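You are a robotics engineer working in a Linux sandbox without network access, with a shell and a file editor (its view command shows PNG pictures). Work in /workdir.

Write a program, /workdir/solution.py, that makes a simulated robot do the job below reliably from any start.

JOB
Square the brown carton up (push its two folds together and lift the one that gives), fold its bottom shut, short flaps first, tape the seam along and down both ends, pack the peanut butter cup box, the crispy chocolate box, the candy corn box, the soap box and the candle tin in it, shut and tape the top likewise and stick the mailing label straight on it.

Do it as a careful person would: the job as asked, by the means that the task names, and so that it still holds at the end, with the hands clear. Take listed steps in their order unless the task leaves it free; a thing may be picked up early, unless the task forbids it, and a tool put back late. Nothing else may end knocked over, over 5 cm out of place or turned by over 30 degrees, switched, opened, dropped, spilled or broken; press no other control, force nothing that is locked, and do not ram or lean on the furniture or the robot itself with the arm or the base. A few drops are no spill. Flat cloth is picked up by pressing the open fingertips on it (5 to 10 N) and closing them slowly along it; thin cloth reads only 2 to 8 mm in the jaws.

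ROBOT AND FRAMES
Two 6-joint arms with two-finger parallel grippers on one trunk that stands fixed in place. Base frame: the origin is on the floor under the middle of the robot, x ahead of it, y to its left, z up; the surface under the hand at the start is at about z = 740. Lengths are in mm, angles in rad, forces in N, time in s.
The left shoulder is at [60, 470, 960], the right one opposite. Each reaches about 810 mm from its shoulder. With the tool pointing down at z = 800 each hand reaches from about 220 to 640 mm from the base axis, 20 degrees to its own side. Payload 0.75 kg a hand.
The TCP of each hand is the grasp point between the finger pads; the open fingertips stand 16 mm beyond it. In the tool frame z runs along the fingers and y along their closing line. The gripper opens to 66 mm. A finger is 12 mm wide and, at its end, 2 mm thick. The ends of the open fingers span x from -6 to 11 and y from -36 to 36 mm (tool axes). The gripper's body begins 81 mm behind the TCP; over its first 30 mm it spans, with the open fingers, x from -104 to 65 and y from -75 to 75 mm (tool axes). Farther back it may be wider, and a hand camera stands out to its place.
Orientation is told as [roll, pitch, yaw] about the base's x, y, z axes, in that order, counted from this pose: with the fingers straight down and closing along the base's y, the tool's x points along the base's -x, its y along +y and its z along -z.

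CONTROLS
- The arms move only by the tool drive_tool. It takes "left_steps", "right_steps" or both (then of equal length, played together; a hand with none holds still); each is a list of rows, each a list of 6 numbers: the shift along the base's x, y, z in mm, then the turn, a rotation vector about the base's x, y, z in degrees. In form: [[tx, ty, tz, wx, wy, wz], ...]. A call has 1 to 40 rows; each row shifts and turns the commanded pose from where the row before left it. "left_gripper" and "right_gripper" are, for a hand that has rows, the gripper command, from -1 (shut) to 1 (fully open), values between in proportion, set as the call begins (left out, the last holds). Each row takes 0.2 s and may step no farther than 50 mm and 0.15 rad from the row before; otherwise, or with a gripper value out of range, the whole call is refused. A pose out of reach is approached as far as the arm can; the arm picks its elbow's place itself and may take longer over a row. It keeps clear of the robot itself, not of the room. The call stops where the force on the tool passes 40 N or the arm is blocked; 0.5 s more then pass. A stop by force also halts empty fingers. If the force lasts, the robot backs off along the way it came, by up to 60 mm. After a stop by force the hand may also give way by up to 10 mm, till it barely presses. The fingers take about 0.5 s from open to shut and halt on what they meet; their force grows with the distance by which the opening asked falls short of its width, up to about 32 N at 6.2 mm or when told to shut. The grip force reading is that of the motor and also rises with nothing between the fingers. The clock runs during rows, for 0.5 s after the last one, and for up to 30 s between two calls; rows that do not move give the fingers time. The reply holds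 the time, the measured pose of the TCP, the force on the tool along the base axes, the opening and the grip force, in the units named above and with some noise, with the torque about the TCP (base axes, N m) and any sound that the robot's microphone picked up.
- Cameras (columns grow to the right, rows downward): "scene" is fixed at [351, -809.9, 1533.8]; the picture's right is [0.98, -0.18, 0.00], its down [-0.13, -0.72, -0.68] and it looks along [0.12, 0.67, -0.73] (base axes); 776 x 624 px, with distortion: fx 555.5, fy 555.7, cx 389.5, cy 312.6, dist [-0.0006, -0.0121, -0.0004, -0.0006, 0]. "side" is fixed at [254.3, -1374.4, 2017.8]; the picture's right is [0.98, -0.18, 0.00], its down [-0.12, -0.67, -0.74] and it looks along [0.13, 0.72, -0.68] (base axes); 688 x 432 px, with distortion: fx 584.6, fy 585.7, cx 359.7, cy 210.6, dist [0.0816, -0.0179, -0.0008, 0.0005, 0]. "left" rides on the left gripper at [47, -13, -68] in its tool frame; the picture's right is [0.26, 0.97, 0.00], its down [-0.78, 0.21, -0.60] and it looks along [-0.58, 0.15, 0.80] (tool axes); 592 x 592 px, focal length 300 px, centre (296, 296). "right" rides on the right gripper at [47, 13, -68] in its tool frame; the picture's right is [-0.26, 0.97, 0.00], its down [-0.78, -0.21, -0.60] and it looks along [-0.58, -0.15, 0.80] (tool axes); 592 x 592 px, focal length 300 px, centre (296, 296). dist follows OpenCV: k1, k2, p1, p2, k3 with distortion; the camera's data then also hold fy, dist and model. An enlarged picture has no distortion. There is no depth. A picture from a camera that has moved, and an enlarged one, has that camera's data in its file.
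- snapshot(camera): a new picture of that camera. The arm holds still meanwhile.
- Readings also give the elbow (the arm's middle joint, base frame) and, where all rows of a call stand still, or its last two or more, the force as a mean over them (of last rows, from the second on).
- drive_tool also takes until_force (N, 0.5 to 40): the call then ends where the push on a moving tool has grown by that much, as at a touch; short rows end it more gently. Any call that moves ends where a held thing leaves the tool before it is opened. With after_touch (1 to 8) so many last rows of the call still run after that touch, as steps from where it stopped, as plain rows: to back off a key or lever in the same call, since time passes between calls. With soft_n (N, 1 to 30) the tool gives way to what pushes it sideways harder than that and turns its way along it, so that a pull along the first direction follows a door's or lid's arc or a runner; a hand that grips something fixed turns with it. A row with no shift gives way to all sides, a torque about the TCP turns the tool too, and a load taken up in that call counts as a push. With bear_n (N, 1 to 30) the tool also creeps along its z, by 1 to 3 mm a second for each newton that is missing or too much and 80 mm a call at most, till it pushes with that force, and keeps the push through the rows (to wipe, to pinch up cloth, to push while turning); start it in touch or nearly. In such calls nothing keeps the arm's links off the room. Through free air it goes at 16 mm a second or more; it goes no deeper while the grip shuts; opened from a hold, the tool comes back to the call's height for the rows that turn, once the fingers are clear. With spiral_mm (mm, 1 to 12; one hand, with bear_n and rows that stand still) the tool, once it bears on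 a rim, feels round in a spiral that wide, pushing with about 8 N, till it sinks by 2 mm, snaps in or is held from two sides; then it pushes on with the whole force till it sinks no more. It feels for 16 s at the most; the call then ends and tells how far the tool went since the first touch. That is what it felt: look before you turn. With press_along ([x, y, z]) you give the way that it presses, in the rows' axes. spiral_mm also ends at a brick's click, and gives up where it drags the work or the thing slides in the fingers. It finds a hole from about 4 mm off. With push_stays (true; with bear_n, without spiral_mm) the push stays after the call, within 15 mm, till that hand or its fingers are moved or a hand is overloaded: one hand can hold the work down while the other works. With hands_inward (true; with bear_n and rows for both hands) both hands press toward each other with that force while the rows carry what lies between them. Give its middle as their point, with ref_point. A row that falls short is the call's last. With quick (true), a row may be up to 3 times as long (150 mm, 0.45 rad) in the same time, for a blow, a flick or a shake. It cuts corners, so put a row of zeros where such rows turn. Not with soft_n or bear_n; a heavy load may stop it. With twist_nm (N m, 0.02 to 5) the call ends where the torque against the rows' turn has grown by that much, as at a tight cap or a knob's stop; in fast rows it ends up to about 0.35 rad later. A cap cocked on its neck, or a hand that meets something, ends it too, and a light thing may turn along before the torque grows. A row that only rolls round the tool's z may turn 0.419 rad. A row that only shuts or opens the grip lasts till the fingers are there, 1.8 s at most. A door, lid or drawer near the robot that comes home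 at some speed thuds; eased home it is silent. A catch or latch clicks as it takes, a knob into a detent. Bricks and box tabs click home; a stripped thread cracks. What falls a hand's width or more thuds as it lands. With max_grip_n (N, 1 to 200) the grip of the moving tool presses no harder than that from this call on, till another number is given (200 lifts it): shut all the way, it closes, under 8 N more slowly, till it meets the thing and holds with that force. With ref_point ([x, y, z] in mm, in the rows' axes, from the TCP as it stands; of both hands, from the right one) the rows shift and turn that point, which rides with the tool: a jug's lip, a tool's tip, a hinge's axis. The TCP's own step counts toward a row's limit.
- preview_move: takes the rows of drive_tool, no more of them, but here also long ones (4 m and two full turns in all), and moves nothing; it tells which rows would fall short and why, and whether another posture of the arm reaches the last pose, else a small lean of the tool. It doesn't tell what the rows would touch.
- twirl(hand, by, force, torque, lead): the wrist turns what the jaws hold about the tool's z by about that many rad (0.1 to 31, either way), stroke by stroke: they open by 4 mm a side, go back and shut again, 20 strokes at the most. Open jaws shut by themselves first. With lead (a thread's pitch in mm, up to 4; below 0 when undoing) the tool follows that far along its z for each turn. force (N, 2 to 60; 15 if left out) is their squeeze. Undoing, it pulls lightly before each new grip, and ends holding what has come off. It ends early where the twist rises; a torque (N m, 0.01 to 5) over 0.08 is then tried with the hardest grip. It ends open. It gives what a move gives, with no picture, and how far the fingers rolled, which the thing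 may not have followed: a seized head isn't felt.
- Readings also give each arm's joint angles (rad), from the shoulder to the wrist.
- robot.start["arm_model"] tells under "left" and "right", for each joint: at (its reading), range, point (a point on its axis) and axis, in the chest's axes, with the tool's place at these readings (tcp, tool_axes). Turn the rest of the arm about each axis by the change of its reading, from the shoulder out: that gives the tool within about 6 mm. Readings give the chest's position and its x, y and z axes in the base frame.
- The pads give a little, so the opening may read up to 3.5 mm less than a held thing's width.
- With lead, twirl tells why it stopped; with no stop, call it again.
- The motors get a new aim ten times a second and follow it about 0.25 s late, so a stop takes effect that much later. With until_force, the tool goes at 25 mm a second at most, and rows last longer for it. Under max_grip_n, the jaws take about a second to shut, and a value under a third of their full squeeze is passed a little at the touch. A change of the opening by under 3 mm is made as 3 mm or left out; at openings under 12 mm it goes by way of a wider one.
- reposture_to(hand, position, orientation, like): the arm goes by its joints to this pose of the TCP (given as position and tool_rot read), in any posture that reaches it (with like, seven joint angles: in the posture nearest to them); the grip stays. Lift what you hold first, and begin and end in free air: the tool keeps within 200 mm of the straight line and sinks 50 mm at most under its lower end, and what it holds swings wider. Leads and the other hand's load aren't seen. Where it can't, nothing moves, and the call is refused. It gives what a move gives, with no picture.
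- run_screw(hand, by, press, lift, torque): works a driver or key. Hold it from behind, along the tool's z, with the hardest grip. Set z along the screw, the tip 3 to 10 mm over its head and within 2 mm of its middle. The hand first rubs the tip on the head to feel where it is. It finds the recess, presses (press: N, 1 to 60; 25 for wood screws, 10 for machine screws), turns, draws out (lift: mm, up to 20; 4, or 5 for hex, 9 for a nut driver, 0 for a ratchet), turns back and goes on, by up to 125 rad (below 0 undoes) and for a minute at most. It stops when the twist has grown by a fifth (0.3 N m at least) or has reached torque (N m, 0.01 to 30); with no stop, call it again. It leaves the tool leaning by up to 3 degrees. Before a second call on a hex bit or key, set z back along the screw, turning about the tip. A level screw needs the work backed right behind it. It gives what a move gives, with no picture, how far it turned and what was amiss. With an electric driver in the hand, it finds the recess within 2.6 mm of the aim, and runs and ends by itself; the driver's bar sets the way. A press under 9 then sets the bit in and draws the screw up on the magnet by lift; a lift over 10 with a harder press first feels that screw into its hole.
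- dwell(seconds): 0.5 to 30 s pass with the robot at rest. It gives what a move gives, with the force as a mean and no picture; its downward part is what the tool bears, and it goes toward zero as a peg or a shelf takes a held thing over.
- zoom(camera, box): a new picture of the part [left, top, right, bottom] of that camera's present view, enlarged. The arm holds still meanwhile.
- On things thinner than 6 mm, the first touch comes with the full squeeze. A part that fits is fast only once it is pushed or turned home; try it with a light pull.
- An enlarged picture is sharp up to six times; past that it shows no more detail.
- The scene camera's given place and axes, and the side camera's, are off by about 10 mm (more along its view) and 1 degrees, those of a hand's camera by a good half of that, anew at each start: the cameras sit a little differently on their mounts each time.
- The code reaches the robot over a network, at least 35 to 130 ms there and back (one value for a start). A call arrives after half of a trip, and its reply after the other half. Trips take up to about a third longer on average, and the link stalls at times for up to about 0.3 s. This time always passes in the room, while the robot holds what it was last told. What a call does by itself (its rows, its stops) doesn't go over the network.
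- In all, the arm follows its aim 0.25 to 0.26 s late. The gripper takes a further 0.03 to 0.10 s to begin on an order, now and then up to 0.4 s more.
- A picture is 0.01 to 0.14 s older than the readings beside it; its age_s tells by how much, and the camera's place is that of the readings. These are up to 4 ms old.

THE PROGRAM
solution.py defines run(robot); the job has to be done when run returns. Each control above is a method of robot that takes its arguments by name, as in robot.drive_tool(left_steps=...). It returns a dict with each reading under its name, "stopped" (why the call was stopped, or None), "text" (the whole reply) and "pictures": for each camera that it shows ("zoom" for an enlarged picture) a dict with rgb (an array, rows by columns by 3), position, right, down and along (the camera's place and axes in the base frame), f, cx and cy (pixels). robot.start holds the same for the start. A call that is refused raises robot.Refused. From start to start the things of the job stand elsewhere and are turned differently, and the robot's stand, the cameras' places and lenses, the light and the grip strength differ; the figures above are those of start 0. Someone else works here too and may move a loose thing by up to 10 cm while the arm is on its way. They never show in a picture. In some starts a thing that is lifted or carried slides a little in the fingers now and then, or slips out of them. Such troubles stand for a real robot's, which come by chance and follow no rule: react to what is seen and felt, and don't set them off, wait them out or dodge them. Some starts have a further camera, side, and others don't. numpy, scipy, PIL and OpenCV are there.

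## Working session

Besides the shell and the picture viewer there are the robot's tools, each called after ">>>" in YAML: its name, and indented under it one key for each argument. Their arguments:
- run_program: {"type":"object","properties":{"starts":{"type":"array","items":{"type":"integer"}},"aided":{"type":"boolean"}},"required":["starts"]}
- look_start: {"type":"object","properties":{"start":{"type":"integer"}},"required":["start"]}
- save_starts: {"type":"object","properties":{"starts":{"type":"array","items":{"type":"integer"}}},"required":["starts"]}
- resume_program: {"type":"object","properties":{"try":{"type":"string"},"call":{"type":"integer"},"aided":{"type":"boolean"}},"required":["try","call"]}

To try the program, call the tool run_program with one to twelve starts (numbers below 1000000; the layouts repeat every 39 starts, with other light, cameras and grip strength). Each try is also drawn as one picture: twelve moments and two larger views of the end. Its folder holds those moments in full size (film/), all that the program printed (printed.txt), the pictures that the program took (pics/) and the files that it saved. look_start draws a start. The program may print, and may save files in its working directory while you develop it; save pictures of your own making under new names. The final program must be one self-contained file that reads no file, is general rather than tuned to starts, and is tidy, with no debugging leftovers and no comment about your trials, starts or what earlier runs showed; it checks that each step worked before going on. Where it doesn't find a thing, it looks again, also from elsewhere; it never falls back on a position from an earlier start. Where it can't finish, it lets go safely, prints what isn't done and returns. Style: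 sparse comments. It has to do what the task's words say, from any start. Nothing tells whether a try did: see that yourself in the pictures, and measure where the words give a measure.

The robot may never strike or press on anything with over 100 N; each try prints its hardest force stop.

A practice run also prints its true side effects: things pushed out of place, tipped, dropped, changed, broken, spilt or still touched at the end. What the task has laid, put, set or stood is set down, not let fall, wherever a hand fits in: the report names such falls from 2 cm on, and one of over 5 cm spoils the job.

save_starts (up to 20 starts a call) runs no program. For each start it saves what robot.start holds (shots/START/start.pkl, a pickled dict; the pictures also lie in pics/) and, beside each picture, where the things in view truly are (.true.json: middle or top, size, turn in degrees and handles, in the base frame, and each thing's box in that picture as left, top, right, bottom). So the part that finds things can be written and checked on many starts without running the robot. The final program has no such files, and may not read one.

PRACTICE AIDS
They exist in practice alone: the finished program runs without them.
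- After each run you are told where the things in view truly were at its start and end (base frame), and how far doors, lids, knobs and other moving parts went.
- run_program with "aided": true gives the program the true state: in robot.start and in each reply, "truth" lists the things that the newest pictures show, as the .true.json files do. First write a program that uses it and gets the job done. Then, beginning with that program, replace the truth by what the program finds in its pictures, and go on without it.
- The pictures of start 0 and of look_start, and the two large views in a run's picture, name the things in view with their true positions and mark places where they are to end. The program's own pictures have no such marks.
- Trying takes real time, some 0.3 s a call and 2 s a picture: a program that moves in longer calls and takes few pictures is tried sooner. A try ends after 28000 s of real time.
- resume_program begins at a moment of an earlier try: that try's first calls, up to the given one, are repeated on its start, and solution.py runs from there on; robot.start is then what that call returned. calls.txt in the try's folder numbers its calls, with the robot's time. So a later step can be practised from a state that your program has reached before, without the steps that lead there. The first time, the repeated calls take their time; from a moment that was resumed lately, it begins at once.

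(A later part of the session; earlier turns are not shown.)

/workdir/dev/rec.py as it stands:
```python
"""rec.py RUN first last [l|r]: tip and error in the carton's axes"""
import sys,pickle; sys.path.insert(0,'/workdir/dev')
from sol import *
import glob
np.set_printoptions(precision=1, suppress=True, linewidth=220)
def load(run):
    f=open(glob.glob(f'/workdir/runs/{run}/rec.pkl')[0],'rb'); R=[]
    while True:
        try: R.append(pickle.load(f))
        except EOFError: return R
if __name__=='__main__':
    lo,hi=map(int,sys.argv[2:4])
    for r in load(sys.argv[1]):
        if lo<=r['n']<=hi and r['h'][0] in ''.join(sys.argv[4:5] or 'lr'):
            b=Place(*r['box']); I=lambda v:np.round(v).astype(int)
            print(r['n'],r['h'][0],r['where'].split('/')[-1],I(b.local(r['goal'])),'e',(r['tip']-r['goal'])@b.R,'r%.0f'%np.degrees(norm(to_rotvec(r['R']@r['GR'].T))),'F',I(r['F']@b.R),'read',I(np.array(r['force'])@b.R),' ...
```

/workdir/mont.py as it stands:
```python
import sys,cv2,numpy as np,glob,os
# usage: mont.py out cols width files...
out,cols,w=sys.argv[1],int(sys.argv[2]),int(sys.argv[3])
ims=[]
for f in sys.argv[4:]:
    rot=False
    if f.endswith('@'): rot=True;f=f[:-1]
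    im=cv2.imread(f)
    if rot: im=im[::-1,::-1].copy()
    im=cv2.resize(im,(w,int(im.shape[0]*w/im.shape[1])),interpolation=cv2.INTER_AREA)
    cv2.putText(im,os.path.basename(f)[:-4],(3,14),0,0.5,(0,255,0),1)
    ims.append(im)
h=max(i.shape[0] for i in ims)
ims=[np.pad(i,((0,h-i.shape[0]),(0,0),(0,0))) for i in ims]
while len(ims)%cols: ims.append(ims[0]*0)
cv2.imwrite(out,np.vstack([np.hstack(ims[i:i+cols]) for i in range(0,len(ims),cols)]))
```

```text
truly, at the end (base frame, mm): brown carton middle [425.0, 71.0, 792.0], turned -30.0 degrees; peanut butter cup box middle [334.0, -19.0, 761.0], turned -28.0 degrees; brown carton inside top [381.0, -4.0, 748.0], turned -30.0 degrees; crispy chocolate box middle [370.0, 46.0, 760.0], turned -31.0 degrees; candy corn box middle [366.0, 48.0, 788.0], turned -31.0 degrees; soap box middle [304.0, 3.0, 790.0], turned -32.0 degrees; candle tin middle [365.0, -34.0, 793.0], turned -147.0 degrees; mailing label middle [368.0, -40.0, 845.0], turned 59.0 degrees; brown carton back top flap middle [365.0, -45.0, 843.0], turned to 90.1 degrees (shut 90.0, open 0.0); brown carton left top flap middle [317.0, 35.0, 839.0], turned to 89.9 degrees (shut 90.0, open 0.0); brown carton front top flap middle [403.0, 33.0, 843.0], turned to 90.1 degrees (shut 90.0, open 0.0); brown carton back wall middle [343.0, -83.0, 792.0], turned to 92.2 degrees (shut 90.0, open 0.0); brown carton right top flap middle [451.0, -47.0, 838.0], turned to 92.0 degrees (shut 90.0, open 0.0); brown carton left wall middle [279.0, 55.0, 792.0], turned to 87.8 degrees (shut 90.0, open 0.0); brown carton right wall middle [489.0, -67.0, 792.0], turned to 87.8 degrees (shut 90.0, open 0.0); black tape gun middle [408.0, -327.0, 775.0], turned 0.0 degrees
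truly, parts that move: brown carton back wall turns from 90 (shut) to 0 (open) degrees: 178 at the start, 45 to 178 on the way, 92.2 at the end; brown carton back bottom flap turns from 90 (shut) to 0 (open) degrees: 0 at the start, -1.4 to 90.5 on the way, 90 at the end; brown carton front bottom flap turns from 90 (shut) to 0 (open) degrees: 0 at the start, -1.6 to 90.4 on the way, 90 at the end; brown carton left wall turns from 90 (shut) to 0 (open) degrees: 2 at the start, 2 to 135 on the way, 87.8 at the end; brown carton left bottom flap turns from 90 (shut) to 0 (open) degrees: 0 at the start, -1.1 to 154.5 on the way, 89.7 at the end; brown carton right wall turns from 90 (shut) to 0 (open) degrees: 2 at the start, 2 to 135 on the way, 87.8 at the end; brown carton right bottom flap turns from 90 (shut) to 0 (open) degrees: -0 at the start, -0.5 to 156.7 on the way, 90.9 at the end; brown carton back top flap turns from 90 (shut) to 0 (open) degrees: 0 at the start, 0 to 90.3 on the way, 90.1 at the end
The label is 0.7 degrees off straight.

start 136: the program ran to its end; ended at 1178 s after 564 calls; force stops 0; side effects: none; picture: runs/111_start136/film.png
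truly, at the start (base frame, mm): brown carton middle [339.0, 111.0, 742.0], turned -97.0 degrees; peanut butter cup box middle [479.0, 332.0, 760.0], turned -173.0 degrees; brown carton inside top [294.0, 117.0, 828.0], turned -97.0 degrees; crispy chocolate box middle [468.0, 424.0, 759.0], turned -171.0 degrees; candy corn box middle [613.0, 348.0, 761.0], turned -176.0 degrees; soap box middle [597.0, 440.0, 761.0], turned -173.0 degrees; candle tin middle [694.0, 413.0, 764.0], turned 97.0 degrees; mailing label middle [454.0, -432.0, 821.0], turned -81.0 degrees; brown carton back wall middle [317.0, -57.0, 752.0], turned to 178.0 degrees (shut 90.0, open 0.0); brown carton back top flap middle [410.0, -69.0, 752.0], turned to 0.0 degrees (shut 90.0, open 0.0); brown carton right wall middle [313.0, -92.0, 745.0], turned to 2.0 degrees (shut 90.0, open 0.0); brown carton back bottom flap middle [224.0, -45.0, 752.0], turned to 0.0 degrees (shut 90.0, open 0.0); brown carton front top flap middle [432.0, 100.0, 742.0], turned to 0.0 degrees (shut 90.0, open 0.0); brown carton left wall middle [343.0, 146.0, 749.0], turned to 2.0 degrees (shut 90.0, open 0.0); brown carton right bottom flap middle [223.0, -81.0, 745.0], turned to -0.0 degrees (shut 90.0, open 0.0); brown carton left top flap middle [432.0, 135.0, 749.0], turned to 0.0 degrees (shut 90.0, open 0.0)
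truly, at the end (base frame, mm): brown carton middle [426.0, 63.0, 792.0], turned -31.0 degrees; peanut butter cup box middle [341.0, -31.0, 761.0], turned 151.0 degrees; brown carton inside top [382.0, -12.0, 748.0], turned -31.0 degrees; crispy chocolate box middle [369.0, 40.0, 760.0], turned 149.0 degrees; candy corn box middle [369.0, 40.0, 788.0], turned 150.0 degrees; soap box middle [314.0, -7.0, 792.0], turned 149.0 degrees; candle tin middle [373.0, -43.0, 791.0], turned 46.0 degrees; mailing label middle [371.0, -53.0, 845.0], turned 63.0 degrees; brown carton left top flap middle [318.0, 28.0, 839.0], turned to 89.9 degrees (shut 90.0, open 0.0); brown carton back top flap middle [365.0, -53.0, 843.0], turned to 90.1 degrees (shut 90.0, open 0.0); brown carton front top flap middle [404.0, 26.0, 843.0], turned to 90.2 degrees (shut 90.0, open 0.0); brown carton back wall middle [343.0, -90.0, 792.0], turned to 92.3 degrees (shut 90.0, open 0.0); brown carton right top flap middle [451.0, -55.0, 837.0], turned to 93.0 degrees (shut 90.0, open 0.0); brown carton left wall middle [280.0, 49.0, 792.0], turned to 87.7 degrees (shut 90.0, open 0.0); brown carton right wall middle [489.0, -76.0, 792.0], turned to 87.7 degrees (shut 90.0, open 0.0); black tape gun middle [431.0, -295.0, 775.0], turned 9.0 degrees
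truly, parts that move: brown carton back wall turns from 90 (shut) to 0 (open) degrees: 178 at the start, 45 to 178 on the way, 92.3 at the end; brown carton back top flap turns from 90 (shut) to 0 (open) degrees: 0 at the start, -1.3 to 90.3 on the way, 90.1 at the end; brown carton right wall turns from 90 (shut) to 0 (open) degrees: 2 at the start, 2 to 135 on the way, 87.7 at the end; brown carton back bottom flap turns from 90 (shut) to 0 (open) degrees: 0 at the start, 0 to 90.4 on the way, 90 at the end; brown carton front top flap turns from 90 (shut) to 0 (open) degrees: 0 at the start, 0 to 90.3 on the way, 90.2 at the end; brown carton left wall turns from 90 (shut) to 0 (open) degrees: 2 at the start, 2 to 135 on the way, 87.7 at the end; brown carton right bottom flap turns from 90 (shut) to 0 (open) degrees: -0 at the start, -7 to 156.7 on the way, 90.9 at the end; brown carton left top flap turns from 90 (shut) to 0 (open) degrees: 0 at the start, -0.6 to 100.7 on the way, 89.9 at the end
Trying to square the carton up: the fold does not give
Trying to square the carton up: the fold does not give
Trying to square the carton up: the fold does not give
The label is 3.0 degrees off straight.

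start 138: the program ran to its end; ended at 1046 s after 497 calls; force stops 0; side effects: none; picture: runs/111_start138/film.png
truly, at the start (base frame, mm): brown carton middle [352.0, 141.0, 742.0], turned -66.0 degrees; peanut butter cup box middle [461.0, 383.0, 760.0], turned -165.0 degrees; brown carton inside top [311.0, 124.0, 828.0], turned -66.0 degrees; crispy chocolate box middle [436.0, 473.0, 759.0], turned -163.0 degrees; candy corn box middle [591.0, 419.0, 761.0], turned -168.0 degrees; soap box middle [562.0, 507.0, 761.0], turned -165.0 degrees; candle tin middle [662.0, 495.0, 764.0], turned 105.0 degrees; mailing label middle [407.0, -433.0, 821.0], turned -98.0 degrees; brown carton back bottom flap middle [334.0, -52.0, 752.0], turned to 0.0 degrees (shut 90.0, open 0.0); brown carton back wall middle [420.0, -14.0, 752.0], turned to 178.0 degrees (shut 90.0, open 0.0); brown carton right bottom flap middle [352.0, -82.0, 745.0], turned to -0.0 degrees (shut 90.0, open 0.0); brown carton front bottom flap middle [266.0, 104.0, 742.0], turned to 0.0 degrees (shut 90.0, open 0.0); brown carton left bottom flap middle [256.0, 138.0, 749.0], turned to 0.0 degrees (shut 90.0, open 0.0); brown carton left wall middle [338.0, 174.0, 749.0], turned to 2.0 degrees (shut 90.0, open 0.0); brown carton back top flap middle [506.0, 24.0, 752.0], turned to 0.0 degrees (shut 90.0, open 0.0); brown carton right top flap middle [517.0, -10.0, 745.0], turned to -0.0 degrees (shut 90.0, open 0.0)
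truly, at the end (base frame, mm): brown carton middle [424.0, 61.0, 792.0], turned -31.0 degrees; peanut butter cup box middle [340.0, -35.0, 760.0], turned 152.0 degrees; brown carton inside top [380.0, -14.0, 748.0], turned -31.0 degrees; crispy chocolate box middle [368.0, 38.0, 760.0], turned 150.0 degrees; candy corn box middle [365.0, 39.0, 788.0], turned 151.0 degrees; soap box middle [314.0, -9.0, 791.0], turned 151.0 degrees; candle tin middle [373.0, -46.0, 791.0], turned 71.0 degrees; mailing label middle [366.0, -55.0, 845.0], turned 59.0 degrees; brown carton back top flap middle [363.0, -55.0, 843.0], turned to 90.2 degrees (shut 90.0, open 0.0); brown carton left top flap middle [316.0, 26.0, 839.0], turned to 89.9 degrees (shut 90.0, open 0.0); brown carton front top flap middle [402.0, 24.0, 843.0], turned to 90.2 degrees (shut 90.0, open 0.0); brown carton back wall middle [341.0, -92.0, 792.0], turned to 92.2 degrees (shut 90.0, open 0.0); brown carton right top flap middle [449.0, -57.0, 836.0], turned to 93.6 degrees (shut 90.0, open 0.0); brown carton left wall middle [278.0, 47.0, 792.0], turned to 87.8 degrees (shut 90.0, open 0.0); brown carton right wall middle [487.0, -78.0, 792.0], turned to 87.8 degrees (shut 90.0, open 0.0); black tape gun middle [425.0, -297.0, 775.0], turned -8.0 degrees
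truly, parts that move: brown carton back bottom flap turns from 90 (shut) to 0 (open) degrees: 0 at the start, 0 to 90.6 on the way, 90 at the end; brown carton back wall turns from 90 (shut) to 0 (open) degrees: 178 at the start, 45 to 178 on the way, 92.2 at the end; brown carton right bottom flap turns from 90 (shut) to 0 (open) degrees: -0 at the start, -0 to 156.6 on the way, 90.8 at the end; brown carton front bottom flap turns from 90 (shut) to 0 (open) degrees: 0 at the start, 0 to 90.6 on the way, 90 at the end; brown carton left bottom flap turns from 90 (shut) to 0 (open) degrees: 0 at the start, -0.4 to 155.7 on the way, 89.7 at the end; brown carton left wall turns from 90 (shut) to 0 (open) degrees: 2 at the start, 2 to 135 on the way, 87.8 at the end; brown carton back top flap turns from 90 (shut) to 0 (open) degrees: 0 at the start, -0.8 to 90.3 on the way, 90.2 at the end; brown carton right top flap turns from 90 (shut) to 0 (open) degrees: -0 at the start, -0 to 154.8 on the way, 93.6 at the end
The label is 1.0 degrees off straight.

start 140: the program ran to its end; ended at 1028 s after 510 calls; force stops 0; side effects: none; picture: runs/111_start140/film.png
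truly, at the start (base frame, mm): brown carton middle [465.0, 46.0, 742.0], turned -92.0 degrees; peanut butter cup box middle [537.0, 328.0, 760.0], turned -92.0 degrees; brown carton inside top [420.0, 47.0, 829.0], turned -92.0 degrees; crispy chocolate box middle [444.0, 331.0, 759.0], turned -90.0 degrees; candy corn box middle [542.0, 463.0, 761.0], turned -95.0 degrees; soap box middle [449.0, 461.0, 761.0], turned -92.0 degrees; candle tin middle [490.0, 552.0, 764.0], turned 178.0 degrees; mailing label middle [465.0, -461.0, 821.0], turned -88.0 degrees; brown carton front bottom flap middle [371.0, 49.0, 742.0], turned to 0.0 degrees (shut 90.0, open 0.0); brown carton left bottom flap middle [376.0, 84.0, 749.0], turned to 0.0 degrees (shut 90.0, open 0.0); brown carton back bottom flap middle [365.0, -121.0, 752.0], turned to 0.0 degrees (shut 90.0, open 0.0); brown carton left wall middle [466.0, 81.0, 749.0], turned to 2.0 degrees (shut 90.0, open 0.0); brown carton back wall middle [459.0, -124.0, 752.0], turned to 178.0 degrees (shut 90.0, open 0.0); brown carton front top flap middle [559.0, 43.0, 742.0], turned to 0.0 degrees (shut 90.0, open 0.0); brown carton left top flap middle [556.0, 78.0, 749.0], turned to 0.0 degrees (shut 90.0, open 0.0); brown carton back top flap middle [553.0, -127.0, 752.0], turned to 0.0 degrees (shut 90.0, open 0.0)
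truly, at the end (base frame, mm): brown carton middle [442.0, 58.0, 792.0], turned -33.0 degrees; peanut butter cup box middle [349.0, -28.0, 761.0], turned -32.0 degrees; brown carton inside top [395.0, -15.0, 748.0], turned -33.0 degrees; crispy chocolate box middle [383.0, 40.0, 760.0], turned -33.0 degrees; candy corn box middle [379.0, 39.0, 788.0], turned -32.0 degrees; soap box middle [321.0, -8.0, 790.0], turned -33.0 degrees; candle tin middle [381.0, -46.0, 793.0], turned 135.0 degrees; mailing label middle [378.0, -50.0, 845.0], turned 57.0 degrees; brown carton left top flap middle [332.0, 27.0, 839.0], turned to 89.9 degrees (shut 90.0, open 0.0); brown carton back top flap middle [377.0, -55.0, 843.0], turned to 90.1 degrees (shut 90.0, open 0.0); brown carton front top flap middle [419.0, 22.0, 843.0], turned to 90.1 degrees (shut 90.0, open 0.0); brown carton back wall middle [354.0, -91.0, 792.0], turned to 92.2 degrees (shut 90.0, open 0.0); brown carton right top flap middle [463.0, -60.0, 836.0], turned to 93.7 degrees (shut 90.0, open 0.0); brown carton left wall middle [295.0, 49.0, 792.0], turned to 87.8 degrees (shut 90.0, open 0.0); brown carton right wall middle [500.0, -83.0, 792.0], turned to 87.8 degrees (shut 90.0, open 0.0); brown carton left bottom flap middle [332.0, 27.0, 745.0], turned to 89.7 degrees (shut 90.0, open 0.0)
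truly, parts that move: brown carton front bottom flap turns from 90 (shut) to 0 (open) degrees: 0 at the start, 0 to 90.4 on the way, 90 at the end; brown carton left bottom flap turns from 90 (shut) to 0 (open) degrees: 0 at the start, -0.6 to 155.1 on the way, 89.7 at the end; brown carton back bottom flap turns from 90 (shut) to 0 (open) degrees: 0 at the start, 0 to 90.5 on the way, 90 at the end; brown carton left wall turns from 90 (shut) to 0 (open) degrees: 2 at the start, 2 to 135 on the way, 87.8 at the end; brown carton back wall turns from 90 (shut) to 0 (open) degrees: 178 at the start, 45 to 178 on the way, 92.2 at the end; brown carton front top flap turns from 90 (shut) to 0 (open) degrees: 0 at the start, -0.3 to 90.3 on the way, 90.1 at the end; brown carton left top flap turns from 90 (shut) to 0 (open) degrees: 0 at the start, -0.7 to 102.4 on the way, 89.9 at the end; brown carton back top flap turns from 90 (shut) to 0 (open) degrees: 0 at the start, -1 to 90.3 on the way, 90.1 at the end
The label is 0.3 degrees off straight.
```

```bash
cd /workdir; ./sm 111 | cut -c1-700 | sed 's/ r r r r/ r../g'
```

```text
=== 118 L1
 [58] tube [423.8 -26.4 -1.6] d[-4.9 -9.5] 3 sl92 s0.50 ERR[-3. 0.7] -0.5 wall92 grasp 4.5 [4.5 0. 1. ] r.. r r rr rr rr r rr r r r S grasp 3.3 [0.5 0. 2.5] r.. r r rr rr rr r rr r r r SrS END DONE @500 t=1076
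=== 122 L5
 [121] tape gun moved[1.1 1.2] 0 s0.90 err[3.4 1. ] 0.3 grasp 10.5 [3. 0. 1.] r.. r..r r..r r r r S STOP 244 pack/stow stopped in row 5 (left hand): the held thing left the tool PRINT stopped in row 5 (left hand): the held thing left the tool -- pack the peanut butter cup box #1 @254 t=556 [275] peanut bu moved[-2.3 3.1] 1 s0.69 err[-4.1 0.2] 0.2 [311] candy cor moved[69.1 -2.1] 0 s0.95 err[-8.6 0.8] -0.1 grasp 9.3 [4. 0. 0.5] r.. r r rr rr rr r rr r r r S END DONE @546 t=1111
=== 125 L8
 STOP 122 tape/take_gun stopped in row 16 (right hand): the held thing left the tool PRINT stopped in row 16 (right hand): the held thing left the tool -- tape the bottom #1 @132 t=309 grasp 1.2 [2. 0. 1.] r.. r r rr rr rr r rr r r r S grasp 6.0 [3.5 0. 2. ] r.. r r rr rr rr r rr r r r SrS END DONE @549 t=1132
=== 128 L11
 grasp 0.3 [1. 0. 0.5] r.. r r rr rr r..r r r S grasp 1.2 [0.5 0. 2.5] r.. r r rr r rr r rr r r r Sr S END DONE @526 t=1058
=== 130 L13
 [77] bott [385.7 1.6 0.7] d[1.3 2.2] 0 sl90 sL96 sR96 s0.31 ERR[0.2 3.4] -0.0 wall90 [100] tape gun moved[0.7 0.5] 0 s0.89 err[2.5 3. ] 0.5 [102] tape gun moved[-0.2 0.7] 0 s0.91 err[2.4 3.6] 0.6 grasp 10.5 [5. 0. 0.] r.. r r rr r.. rr r r r S [215] peanut bu moved[-3.6 0.3] -0 s0.83 err[-4. 0.3] 0.0 [419] tape gun moved[-0. 0.3] 0 s0.92 err[2. 3.1] 0.5 grasp 10.5 [ 4. 0. -0.5] r.. r r rr rr r..r r r r SrS END DONE @529 t=1108
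=== 131 L14
 [58] tube [419.9 -65.6 2.8] d[-4.8 -4.9] 2 sl92 s0.52 ERR[-3.2 0.5] -0.3 wall92 grasp 0.3 [ 1.5 0. -0.5] r.. r r rr r.. rr r r S [393] tape gun moved[0.2 1. ] 0 s0.93 err[2. 3.9] 0.8 grasp 0.3 [0. 0. 2.] r.. r r rr rr r..r r r r SrS END DONE @495 t=1030
=== 132 L15
 grasp 9.9 [5.5 0. 0.5] r.. r..r rr r rr r r S [398] tape gun moved[ 4.9 -3.8] -0 s0.91 err[3.3 2. ] 0.3 [400] tape gun moved[0.5 1.2] 0 s0.92 err[3.8 3.2] 0.7 grasp 9.6 [4. 0. 1.] r.. r r rr rr rr r rr r r r SrSrS END DONE @509 t=1098
=== 133 L16
 grasp 0.3 [ 1. 0. -1.] r.. r r rr rr r..r r r r S grasp -0.3 [ 1.5 0. -1.5] r.. r r rr rr r r rr r r r SrS END DONE @467 t=999
=== 134 L17
 [59] tube [414.8 -40.3 1. ] d[-10. -1.4] 0 sl92 s0.52 ERR[-3.6 0.5] -0.2 wall92 grasp 0.0 [ 2.5 0. -2.5] r.. r r rr rr r..r r r r S [197] on i [421.2 19.8 0. ] d[-3.8 1.6] 0 sl92 s0.29 ERR[1.1 3.1] -0.0 wall88 [422] tape gun moved[ 3.1 -1.2] -0 s0.91 err[2.8 2.9] 0.7 [424] tape gun moved[-0. 0.3] 0 s0.93 err[2.8 3.2] 0.7 grasp 0.3 [ 3. 0. -0.5] r.. r r rr rr r..r r r r S END DONE @539 t=1107
=== 136 L19
 PRINT the fold does not give -- square the carton up #1 @46 t=89 PRINT the fold does not give -- square the carton up #2 @65 t=121 PRINT the fold does not give -- square the carton up #3 @84 t=152 [163] tape gun moved[0.3 2.2] 0 s0.92 err[3.1 2.3] 0.6 grasp 9.9 [3.5 0. 1. ] r.. r r rr rr rr r rr r r r S TEXT 255 tip_up left hand OOR: row 6 (row 6: the arm would meet the robot's body; short by 4.0 mm and 0.035 rad) grasp 9.6 [4. 0. 0.5] r.. r r rr rr rr r rr r r r SrS END DONE @564 t=1177
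=== 138 L21
 [106] tape gun moved[0.4 1.6] 0 s0.94 err[3.2 1.6] 0.4 grasp 9.9 [3.5 0. 0. ] r.. r rr r rr r rr r r r S [239] peanut bu moved[0.2 0.5] 0 s0.68 err[3.7 0.3] -0.3 grasp 10.2 [3.5 0. 1. ] r.. r r rr rr rr r rr r r r S END DONE @497 t=1046
=== 140 L23
 [61] tube [411.8 -58. -0.2] d[-9. -2.3] 0 sl92 s0.49 ERR[-3.3 1.2] 0.1 wall92 [110] tape gun moved[0.4 2.8] 1 s0.91 err[2.4 3.9] 0.5 grasp 3.0 [-1. 0. 0.5] r.. r rr r r rr rr r r S grasp 2.4 [-2. 0. 0.5] r.. r r rr rr r..r r r r SrS END DONE @510 t=1028
```

```bash
cd /workdir && ./py dev/rec.py 111_start136 27 100 lr q | cut -c1-120 | grep -E "push_folds|lift_fold|slide_flat" | head -70; ./lg 111_start136 "flat" | cut -c1-200 | head
```

```text
31 l push_folds [  0 213 741] e [ 0.3 -0.3 -0.6] r0 F [0 0 0] read [-4  2  4] o0 [ 38  50 218 108  57 -69] 
31 r push_folds [   0 -179  753] e [ 3.5 -0.2  0.2] r0 F [0 0 0] read [-2 -2  2] o66 [ 84  48 198  19  58  92] 
32 r push_folds [   0 -179  753] e [-1.6 -0.5 -1.7] r0 F [0 0 0] read [ 1  2 -2] o66 [ 84  48 199  20  58  93] 
33 r push_folds [   0 -179  753] e [-0.7  0.3 -0.1] r1 F [0 0 0] read [ 0  0 -3] o66 [ 84  48 198  20  59  93] 
34 l push_folds [  0 207 741] e [ 0.2  0.  -0.4] r0 F [ 0 -4 -1] read [-3  7  5] o0 [ 40  50 217 108  56 -68] 
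34 r push_folds [   0 -173  753] e [-1.7  2.3  1.7] r0 F [0 5 0] read [-3 -9  4] o66 [ 86  48 196  18  60  95] 
35 l push_folds [  0 207 741] e [ 1.1 -0.4 -0.4] r0 F [  0 -14  -4] read [-5 19  9] o0 [ 40  50 217 108  56 -67] 
35 r push_folds [   0 -173  753] e [-0.5  3.2  1.1] r1 F [ 0 16  0] read [ -3 -26   3] o66 [ 86  49 195  18  61  96] 
36 l lift_fold [  0 208 742] e [ 1.3 -2.4 -0.4] r1 F [  0 -10  -2] read [-1 12  3] o0 [ 40  50 216 107  56 -67] 
36 r lift_fold [   0 -161  811] e [ -6.5  -6.6 -13.5] r3 F [ 0 11 -1] read [ -2 -16 -12] o66 [ 93  37 196  -1  70 119] 
37 l lift_fold [  0 207 741] e [-1.9 -8.4 -0.5] r1 F [ 0 -4 -1] read [-2  1  2] o0 [ 42  50 216 108  56 -67] 
37 r lift_fold [   0 -173  753] e [-1.1  5.7  2.7] r1 F [0 5 0] read [0 0 3] o66 [ 86  48 196  20  59  94] 
38 l lift_fold [  0 222 749] e [-1.7  0.1 -2.3] r1 F [0 0 0] read [ 2 -1 -4] o0 [ 35  48 218 102  59 -66] 
38 r lift_fold [   0 -188  761] e [-0.2  0.2 -0.3] r0 F [0 0 0] read [ 1  3 -3] o66 [ 83  44 202  20  58  91] 
49 l push_folds [  0 213 741] e [ 0.3  0.4 -0.6] r0 F [0 0 0] read [-6  3  6] o0 [ 40  50 217 108  56 -68] 
49 r push_folds [   0 -179  755] e [ 2.   0.1 -0.2] r0 F [0 0 0] read [-1 -2  1] o66 [ 83  46 201  19  57  92] 
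50 r push_folds [   0 -179  755] e [-2.3 -0.7 -2.1] r0 F [0 0 0] read [ 3  3 -2] o66 [ 84  46 202  20  57  92] 
51 r push_folds [   0 -179  755] e [-1.1  0.4 -0.3] r1 F [0 0 0] read [ 0  0 -3] o66 [ 84  46 201  20  58  93] 
52 r push_folds [   0 -179  755] e [-0.1 -0.   0.1] r1 F [0 0 0] read [ 0  0 -3] o66 [ 83  46 201  21  58  91] 
53 l push_folds [  0 207 741] e [-0.1 -0.2 -0.8] r0 F [ 0 -4 -1] read [-3  6  4] o0 [ 41  50 216 108  56 -66] 
53 r push_folds [   0 -173  755] e [-0.1  2.7  2.8] r0 F [0 5 0] read [-3 -7  3] o66 [ 85  46 198  18  59  95] 
54 l push_folds [  0 207 741] e [ 1.1 -0.8 -0.5] r0 F [  0 -14  -4] read [-4 18  9] o0 [ 42  50 216 108  56 -66] 
54 r push_folds [   0 -173  755] e [0.3 3.7 2.5] r0 F [ 0 16  0] read [ -3 -24   4] o66 [ 85  47 197  18  60  94] 
55 l lift_fold [  0 208 742] e [ -9.2 -21.3   0.3] r3 F [  0 -10  -2] read [ 2  1 -3] o0 [ 47  50 215 109  56 -66] 
55 r lift_fold [   0 -161  813] e [-9.2 20.3  9.1] r3 F [ 0 11 -1] read [ 1  0 -3] o66 [ 96  32 195   0  66 118] 
56 l lift_fold [  0 207 741] e [ 0.  -8.9  0.6] r1 F [ 0 -4 -1] read [0 1 1] o0 [ 44  50 215 109  56 -67] 
56 r lift_fold [   0 -173  755] e [-1.1  4.9  2.9] r1 F [0 5 0] read [1 1 2] o66 [ 86  46 199  20  57  94] 
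57 l lift_fold [  0 222 749] e [-2.1  0.9 -2.8] r1 F [0 0 0] read [ 3 -1 -3] o0 [ 37  48 218 104  59 -67] 
57 r lift_fold [   0 -188  763] e [ 1.3  0.4 -0.2] r0 F [0 0 0] read [ 3  2 -3] o66 [ 82  42 204  20  58  91] 
68 l push_folds [  0 213 741] e [-0.8 -0.2 -0.5] r0 F [0 0 0] read [-2  0  2] o0 [ 46  49 219 113  52 -65] 
68 r push_folds [   0 -179  752] e [ 1.1 -0.4 -0.3] r0 F [0 0 0] read [-2 -2  3] o66 [ 80  44 208  23  54  84] 
69 r push_folds [   0 -179  752] e [-0.8  1.5 -0.6] r0 F [0 0 0] read [-2 -2  2] o66 [ 81  44 208  23  54  84] 
70 r push_folds [   0 -179  752] e [-1.8 -1.5 -2. ] r0 F [0 0 0] read [ 3  3 -3] o66 [ 81  44 208  23  53  84] 
71 r push_folds [   0 -179  752] e [ 0.6 -0.6  0.3] r1 F [0 0 0] read [-1  0 -2] o66 [ 80  44 207  22  55  84] 
72 l push_folds [  0 207 741] e [-1.  -1.2 -0.7] r0 F [ 0 -4 -1] read [-4  6  5] o0 [ 48  49 218 115  52 -65] 
72 r push_folds [   0 -173  752] e [-0.7  1.4  2. ] r0 F [0 5 0] read [-3 -8  1] o66 [ 82  44 205  21  56  87] 
73 l push_folds [  0 207 741] e [-0.7 -1.4 -1.2] r0 F [  0 -14  -4] read [-2 22  9] o0 [ 48  50 218 114  52 -64] 
73 r push_folds [   0 -173  752] e [0.6 2.2 2.1] r0 F [ 0 16  0] read [ -4 -25   5] o66 [ 82  44 204  20  56  87] 
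74 l lift_fold [  0 208 742] e [ -6.6 -12.8  -0.9] r2 F [  0 -10  -2] read [-1  5 -2] o0 [ 52  50 218 114  52 -64] 
74 r lift_fold [   0 -161  810] e [-10.2  20.2   9. ] r3 F [ 0 11 -1] read [ 0  1 -2] o66 [ 94  28 202   2  64 111] 
75 l lift_fold [  0 207 741] e [-1.3 -8.1  0.3] r1 F [ 0 -4 -1] read [-2  0  2] o0 [ 50  50 218 116  52 -65] 
75 r lift_fold [   0 -173  752] e [-1.6  5.3  2.9] r1 F [0 5 0] read [0 0 4] o66 [ 83  44 206  23  54  86] 
76 l lift_fold [  0 222 749] e [-1.7  0.4 -2.3] r1 F [0 0 0] read [ 2 -1 -3] o0 [ 44  47 220 109  55 -64] 
76 r lift_fold [   0 -188  760] e [ 1.1  0.6 -0.1] r0 F [0 0 0] read [ 2  3 -3] o66 [ 79  40 210  23  55  82] 
88 l slide_flat [  0 110 752] e [-1.8  2.3  0.3] r0 F [ 0  0 -6] read [-4  5 14] o66 [  74   53  203  120   46 -198] 
88 r slide_flat [   0 -110  752] e [0.1 2.3 4.6] r0 F [ 0  0 -6] read [-4 -8 17] o66 [  78   48  214  144   38 -192] 
89 l slide_flat [ 48 130 752] e [-2.3 -0.  -0.1] r1 F [ 0  0 -6] read [-5  3 11] o66 [  64   58  192  107   52 -190] 
89 r slide_flat [ 58 -90 752] e [-3.9  2.   4.3] r0 F [ 0  0 -6] read [-7 -7 14] o66 [  70   58  191  110   50 -166] 
90 l slide_flat [ 48 130 772] e [-1.3  1.5 -4.1] r1 F [0 0 0] read [ 4 -3 -3] o66 [  63   54  192  100   55 -182] 
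90 r slide_flat [ 58 -90 772] e [ 0.1  0.7 -0.7] r0 F [0 0 0] read [ 1  2 -2] o66 [  69   55  190  102   52 -158] 
98 l push_folds [  0 213 741] e [-0.4 -0.3 -0.7] r1 F [0 0 0] read [-4  1  2] o0 [ 40  54 209 106  56 -56] 
98 r push_folds [   0 -179  756] e [0.4 2.7 0.8] r0 F [0 0 0] read [-2 -2  1] o66 [ 71  52 188  22  66  73] 
99 r push_folds [   0 -179  756] e [-1.2 -0.3 -1.4] r0 F [0 0 0] read [ 3  2 -2] o66 [ 71  52 189  22  66  72] 
100 r push_folds [   0 -179  756] e [-0.6 -0.3 -0.3] r0 F [0 0 0] read [ 0 -1 -3] o66 [ 71  52 188  22  67  72] 
  [46] flat [326.6  23.8  -6.8] d[-0.9 -6.1] -0 sl2  s0.36
  [65] flat [319.8   5.6  -5.6] d[ -4.7 -18.8] 1 sl2  s0.38
  [84] flat [316.9  -3.1  -4.8] d[-1.9 -9. ] 1 sl2  s0.39
  [94] flat [367.6  10.9  -2.9] d[-3.7 -1.7] -1 sl2  s0.39
```

```bash
cd /workdir && ./py dev/rec.py 111_start136 518 564 lr | cut -c1-120 | grep -vE "inspect|rise"; ./lg 111_start136 "label|hold" | cut -c1-200 | tail; ./py dev/pv.py 111_start136 | tail -1 | cut -c400-
```

```text
520 l tape [ 55 213 942] e [ 0.7  1.5 -2.7] r0 F [0 0 0] read [-2 -3 -1] o66 
520 r tape [ -68 -204  942] e [-3.3  2.9  3.3] r3 F [0 0 0] read [-5  3 -1] o66 
523 r seek [-361 -258  988] e [-3.7  4.3  2. ] r3 F [0 0 0] read [ 2 -3  0] o66 
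525 r approach [-417 -238  926] e [-1.8  3.   0.8] r3 F [0 0 0] read [ 1 -1  1] o51 
526 r approach [-372 -218  924] e [-1.3  4.4 -0.6] r3 F [0 0 0] read [ 2 -1 -2] o51 
527 r approach [-372 -218  833] e [-1.4  4.7  3.1] r3 F [0 0 0] read [-1  2  2] o51 
528 r approach [-372 -218  833] e [-0.1  1.2 -0.2] r3 F [0 0 0] read [-1  0  3] o51 
529 r lay_label [-350 -245  831] e [-0.5  1.   0.2] r3 F [0 0 0] read [-2  1  1] o51 
530 r lay_label [-350 -245  831] e [ 0.9 -0.2  1.8] r3 F [0 0 0] read [-2  3  8] o0 
531 r lay_label [-341 -256  948] e [-0.5 -0.  -0.1] r3 F [0 0 0] read [ 0  1 -3] o0 
532 r lay_label [-40 -16 952] e [-2.9  2.7  1.9] r3 F [0 0 0] read [-4  2  1] o0 
532 l lay_label [-40  90 955] e [ 0.4  1.5 -2.3] r0 F [0 0 0] read [ 3  4 -1] o66 
533 r lay_label [-40 -16 923] e [-2.9  2.1  1.2] r3 F [0 0 0] read [ 1 -1  1] o0 
534 r lay_label [-40 -16 923] e [ 0.5 -0.1 -0.3] r3 F [0 0 0] read [-3  2  1] o0 
537 r lay_label [-38 -24 927] e [-0.9  1.8  1.2] r3 F [0 0 0] read [-4  2  0] o0 
538 r lay_label [-38 -24 927] e [0.1 0.7 1.1] r3 F [0 0 0] read [-3  3  0] o0 
539 r lay_label [-38 -48 863] e [-0.3  1.3  1.6] r3 F [0 0 0] read [-2  1  1] o0 
540 l lay_label [-40  38 860] e [ 1.7  0.4 -2. ] r0 F [0 0 0] read [4 3 1] o43 
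541 l pat [-40  38 865] e [ 1.3  0.2 -2.3] r0 F [0 0 0] read [-1 -2 -2] o43 
542 l pat [-40  38 845] e [ 2.9 -0.   2.7] r1 F [ 0  0 -6] read [ 1  1 12] o43 
543 l pat [-40   0 865] e [ 1.5  0.5 -1.8] r0 F [0 0 0] read [3 5 0] o43 
544 l pat [-40   0 845] e [1.4 0.7 2.8] r0 F [ 0  0 -6] read [ 2  4 12] o43 
545 r lay_label [-38 -48 863] e [ 0.2  2.  -0.4] r3 F [0 0 0] read [-2  2  0] o16 
546 r lay_label [ -38 -108  871] e [-0.3  1.   1.1] r3 F [0 0 0] read [-4  3  1] o16 
547 r lay_label [ -38 -158  951] e [ 0.3 -0.   1. ] r3 F [0 0 0] read [-5  4  1] o16 
548 l pat [-40 -38 865] e [ 0.6  0.9 -1.9] r0 F [0 0 0] read [4 6 1] o43 
549 l pat [-40 -38 845] e [0.8 0.3 1.4] r0 F [ 0  0 -6] read [-1  2 13] o43 
554 l press_label [-44  30 895] e [-0.7 -0.5 -0. ] r0 F [0 0 0] read [2 4 0] o43 
555 l pat [-44  30 865] e [ 0.2  0.2 -0.6] r0 F [0 0 0] read [-1 -1  2] o43 
556 l pat [-44  30 845] e [0.3 1.1 2.1] r0 F [ 0  0 -6] read [ 0  2 12] o42 
557 l pat [-42  -8 865] e [ 1.4  0.2 -1.8] r0 F [0 0 0] read [3 5 0] o43 
558 l pat [-42  -8 845] e [1.7 0.4 1.7] r0 F [ 0  0 -6] read [ 0  2 11] o43 
559 l pat [-39 -46 865] e [ 0.   0.5 -1.5] r0 F [0 0 0] read [1 1 1] o43 
560 l pat [-39 -46 845] e [1.1 0.5 1.8] r0 F [ 0  0 -6] read [ 0  1 15] o43 
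63, 464, 518, 519, 521, 522, 524, 535, 536, 552, 553, 563, 564]
```

```bash
cd /workdir && cat dev/rec.py; cat dev/h.py | head -150; ./py dev/rec.py 111_start136 470 521 r | cut -c1-120 | grep -vE " roll "
```

```text
"""rec.py RUN first last [l|r]: tip and error in the carton's axes"""
import sys,pickle; sys.path.insert(0,'/workdir/dev')
from sol import *
import glob
np.set_printoptions(precision=1, suppress=True, linewidth=220)
def load(run):
    f=open(glob.glob(f'/workdir/runs/{run}/rec.pkl')[0],'rb'); R=[]
    while True:
        try: R.append(pickle.load(f))
        except EOFError: return R
if __name__=='__main__':
    lo,hi=map(int,sys.argv[2:4])
    for r in load(sys.argv[1]):
        if lo<=r['n']<=hi and r['h'][0] in ''.join(sys.argv[4:5] or 'lr'):
            b=Place(*r['box']); I=lambda v:np.round(v).astype(int)
            print(r['n'],r['h'][0],r['where'].split('/')[-1],I(b.local(r['goal'])),'e',(r['tip']-r['goal'])@b.R,'r%.0f'%np.degrees(norm(to_rotvec(r['R']@r['GR'].T))),'F',I(r['F']@b.R),'read',I(np.array(r['force'])@b.R),'o%.0f'%r['opening'],*([(r['q']*100).round().astype(int)] if 'q' in sys.argv[5:] else []),r['heard'] or '')
"""harness: the real Job with logs; with aided runs also errors against the truth"""
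import re,sys,os,pickle,time,traceback
from sol import *
import sol
from truth import *
np.set_printoptions(precision=1, suppress=True, linewidth=220)
LOG=open('log.txt','a')
def log(*a): print(*a,file=LOG,flush=True)
sol.print=lambda *a: (log('  PRINT',*a),print(*a))
NOW=[None]
def rigid(A,B):
    a,b=A@(1,1j),B@(1,1j); r=((b-b.mean())*(a-a.mean()).conj()).sum(); r/=abs(r); t=b.mean()-r*a.mean()
    return Place(t.real,t.imag,np.degrees(np.angle(r)))
def carry(F,p): return Place(*F.world(p.c)[:2],p.yaw+F.yaw)
def wrapped(name,after):
    f=getattr(sol,name)
    def g(*a,**k):
        r=f(*a,**k); after(r,*a); return r
    setattr(sol,name,g)
def _found(p,views,model,guess,reach,turn,name,*a):
    s=NOW[0]
    if not s.bench: return
    T=s.seen; t=next((t for t in TREATS if t.name==name),None)
    q=true_treat(T,t) if t else true_gun(T) if name=='tape gun' else true_label(T)
    e=''
    if q and s.F: q=carry(s.F,q); d=q.local(p.c)[:2]; y=wrap(p.yaw-q.yaw,180)*(name!='candle tin'); e=f'err{d} {y:.1f}' if norm(d)>3.5 or abs(y)>2 or 'label' in name else ''
    sup=support(views,model,p); mv=norm(p.c-guess.c)
    if e or mv>6 or sup<0.55 or s.verbose: log(f'  [{s.count}] {name[:9]} moved{guess.local(p.c)[:2]} {wrap(p.yaw-guess.yaw,180):.0f} s{sup:.2f}',e)
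wrapped('found',_found)
wrapped('grasp_in',lambda g,*a: log(f'  grasp {g.pivot:.1f} {g.slide}'))
wrapped('hold_in',lambda h,*a: log('  hold',h.p-ON_LABEL.p,f'{np.degrees(to_rotvec(h.R@ON_LABEL.R.T))}'))
wrapped('bare_spots',lambda n,*a: log('  bare',n))
wrapped('fitted_carton',lambda r,*a: setattr(NOW[0],'share',max(r[1],NOW[0].share)))
class Stop(Exception): pass
class Watch(Job):
    verbose=False; until=None; F=None; share=0; peeks=False
    def __init__(s,robot,run=None,call=0):
        os.makedirs('st',exist_ok=True); os.makedirs('vw',exist_ok=True); s.count=call; s.seen={}; s.all={}; s.time=0; s.sounds=[]; NOW[0]=s
        if run: s.__dict__.update(pickle.load(open(f'/workdir/runs/{run}/st/{call}','rb'))); s.robot=robot
        else:
            Job.__init__(s,robot); s.cams={c:{**{k:v for k,v in p.items() if k!='rgb'},'shape':p['rgb'].shape} for c,p in robot.start['pictures'].items()}
        s.reply=robot.start
    def save(s): pickle.dump({k:v for k,v in s.__dict__.items() if k not in('robot','reply','until','verbose','peeks')},open(f'st/{s.count}','wb'))
    def drive(s,paths,**k):
        try: Job.drive(s,paths,**k)
        finally:
            with open('rec.pkl','ab') as f:
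                fr=[x for x in traceback.extract_stack() if x.filename.endswith('sol.py') and x.name in vars(Job)]
                for h in paths:
                    a=s.arms[h]; g=paths[h][-1]
                    pickle.dump(dict(n=s.count,h=h,q=a.angles,tip=a.tip,goal=g.at(a.point),F=g.F,R=a.pose.R,GR=g.R,force=s.reply.get(h+'_force'),opening=a.opening,trim=a.trim,heard=s.reply.get('heard'),
                        box=s.box and s.box.values,where='/'.join(x.name for x in fr[-2:]),line=fr[-1].lineno if fr else 0,t=s.time),f)
    def call(s,control,**k):
        r=Job.call(s,control,**k); s.count+=1
        if control!='snapshot': s.reply=r; s.time=r['time']; s.seen={}
        s.seen.update(names(r.get('truth'))); s.all.update(s.seen); s.truth=r.get('truth')
        if r.get('stopped'): log('  STOP',s.count,'/'.join(x.name for x in traceback.extract_stack() if x.name in vars(Job) and x.name[:4]!='work'),r['stopped'][:110])
        if control!='snapshot':
            odd=[l for l in r['text'].split('\n') if l.strip() and not re.match(r'(time|left_|right_|(left|right) joints allow|chest|heard|truth|stopped in|stops so far)',l.strip())]
            if odd and not r.get('stopped'): log('  TEXT',s.count,'/'.join(x.name for x in traceback.extract_stack() if x.name in vars(Job) and x.name[:4]!='work'),' / '.join(odd).replace('out of reach, approached as far as the arm can','OOR')[:170])
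            if s.verbose: open('texts.txt','a').write(f"#{s.count} {[k for k in r]}\n{r['text']}\n")
        if r.get('heard'): s.sounds.append(f"{s.count}:{r['heard'].replace('rip','r').replace(', ','').replace('snap','S')}")
        return r
    def snapshot(s,h):
        v=Job.snapshot(s,h); v.n=s.count
        pickle.dump(({k:x for k,x in v.__dict__.items() if k!='rgb'},s.truth,s.carton,s.expected,s.kinds),open(f'vw/{s.count:03d}','wb')); return v
    def inspect(s):
        s.share=0; e=s.expected; kinds=s.kinds
        try: V=Job.inspect(s)
        except Trouble: log('  unseen',f's{s.share:.2f}'); raise
        c=s.carton; T=s.seen
        if s.F is None and s.all:
            A=s.all; Q=[(true_treat(A,t),p) for t,p in s.bench.treats.items()]+[(true_label(A),s.bench.label),(true_box(A,'flat',None)[0],e.place)]
            Q=[(a.c[:2],b.c[:2]) for a,b in Q if a]; s.F=rigid(*map(np.array,zip(*Q))); log('  frame',s.F,'edge',s.bench.edge)
        o=f'  [{s.count}] {c.shape[:4]} {c.place.values} d{e.place.local(c.place.c)[:2]} {c.place.yaw-e.place.yaw:.0f} sl{c.slant:.0f} '+' '.join(f'{k[0][0]}{k[1][0].upper()}{c.angles[k]:.0f}' for k in FLAPS if k[0] in kinds)+f' s{s.share:.2f}'+'*'*(len(V)//2-1)
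        try: r=s.F and true_box(T,c.shape,c.place)
        except Exception: r=None
        if r:
            q=carry(s.F,r[0]); d=q.local(c.place.c)[:2]; y=wrap(c.place.yaw-q.yaw,180); w=T.get(C+' left wall',{}).get('now',c.slant)
            if norm(d)>3 or abs(y)>1.5 or min(abs(w-c.slant),abs(180-w-c.slant))>4: o+=f' ERR{d} {y:.1f} wall{w:.0f}'
            o+=''.join(f' TRUE {k[0][0]}{k[1][0].upper()}{v:.0f}' for k,v in r[1].items() if k[0] in kinds and abs(v-c.angles[k])>5 and not(k[0]=='long' and v>85))
        if norm(e.place.c-c.place.c)>2 or kinds or 'ERR' in o or s.share<.3 or s.verbose: log(o)
        return V
    def work_on(s,name,action):
        if s.until and s.until in name and not s.attempt: raise Stop
        s.save(); log(f'-- {name}{" #%d"%s.attempt*bool(s.attempt)} @{s.count} t={s.time:.0f}'); s.sounds=[]
        r=Job.work_on(s,name,action)
        if s.sounds: log('  heard',' '.join(s.sounds)[:500])
        if s.peeks: s.peek(name.replace(' ','_').replace("'",''))
        return r
    def let_go(s):
        s.status('let_go'); Job.let_go(s)
    def go(s,until=None):
        s.until=until
        try: r=s.work(); log('END',r or 'DONE',f'@{s.count} t={s.time:.0f}')
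        except Stop: s.save(); log('END until',s.count)
        except Exception: log('END crash',traceback.format_exc()[-900:])
    def status(s,tag='',hands=HANDS):
        t=f'  [{s.count}] {tag}'
        for h in hands:
            a=s.arms[h]; t+=f' | {h[0]} {a.tip} e{-a.error} F{np.array(s.reply.get(h+"_force",0))} o{a.opening}'
        log(t)
    def peek(s,tag='',cam='scene',at=(430,0,830),r=330):
        c=s.cams[cam]; P=(vec(*at)-c['position'])@np.column_stack([c['right'],c['down'],c['along']]); u=P[:2]/P[2]*c['f']+(c['cx'],c['cy']); k=r*c['f']/norm(P); H,W=c['shape'][:2]
        box=[int(max(0,u[0]-k)),int(max(0,u[1]-k*.8)),int(min(W,u[0]+k)),int(min(H,u[1]+k*.8))]
        r=s.robot.zoom(camera=cam,box=box); s.count+=1
        cv2.imwrite(f'p{s.count:03d}_{tag}.png',r['pictures']['zoom']['rgb'][:,:,::-1]); s.seen.update(names(r.get('truth')))
470 r face_wall [   0 -147  799] e [-1.8  0.5  4.4] r3 F [0 0 0] read [-6  5 -6] o22 
471 r face_wall [   0 -147  799] e [ 2.6 -2.5  2.2] r3 F [0 0 0] read [-6  4 -4] o22 
472 r face_wall [   0 -147  799] e [-3.4  3.1 -5.2] r4 F [0 0 0] read [ 8 -6 -4] o22 
490 r face_wall [  0 147 833] e [3.7 0.4 5.3] r3 F [0 0 0] read [-7 -5 -4] o22 
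491 r face_wall [  0 147 833] e [-1.7 -4.6 -2.5] r4 F [0 0 0] read [ 9  5 -4] o22 
492 r face_wall [  0 147 833] e [0.1 0.8 1.5] r3 F [0 0 0] read [-8 -5 -4] o22 
502 r return_gun [  0 153 818] e [-1.2  2.4  0.1] r3 F [0 0 0] read [-6 -3 -4] o23 
505 r return_gun [   0 -110  895] e [-0.3 -1.2 -0.5] r3 F [0 0 0] read [-5  1 -6] o22 
506 r return_gun [-241 -168  946] e [-0.4  4.2  3. ] r3 F [0 0 0] read [ 5  0 -6] o22 
507 r return_gun [-254 -169  937] e [-1.6  3.9  2.8] r3 F [0 0 0] read [ 5  0 -5] o22 
508 r return_gun [-251 -167  806] e [-3.9  3.9  0.8] r2 F [0 0 0] read [ 0  0 -2] o22 
509 r return_gun [-251 -167  806] e [1.3 0.4 1.7] r3 F [0 0 0] read [-3  1 -2] o22 
510 r return_gun [-251 -167  806] e [-1.7  1.3 -0.9] r2 F [0 0 0] read [ 0  1 -3] o22 
511 r return_gun [-251 -167  806] e [ 2.4 -1.1  1.3] r3 F [0 0 0] read [-2  0 -2] o22 
512 r return_gun [-251 -166  758] e [ 0.4 -4.1  3.3] r4 F [0 0 0] read [-1  0  0] o22 
513 r return_gun [-251 -166  758] e [ 0.2 -3.2  1.5] r3 F [0 0 0] read [ 1 -1  0] o22 
514 r return_gun [-251 -166  758] e [-1.1 -2.6  0.8] r3 F [0 0 0] read [0 0 1] o52 
515 r return_gun [-253 -168  876] e [1.6 0.2 0.7] r3 F [0 0 0] read [ 1  0 -3] o52 
516 r rise [-253 -168  924] e [-2.4  4.9  2.3] r3 F [0 0 0] read [ 0  0 -2] o52 
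517 r inspect [-167  -40 1045] e [-2.2  6.5  1.3] r3 F [0 0 0] read [ 1  0 -2] o66 
520 r tape [ -68 -204  942] e [-3.3  2.9  3.3] r3 F [0 0 0] read [-5  3 -1] o66 
```

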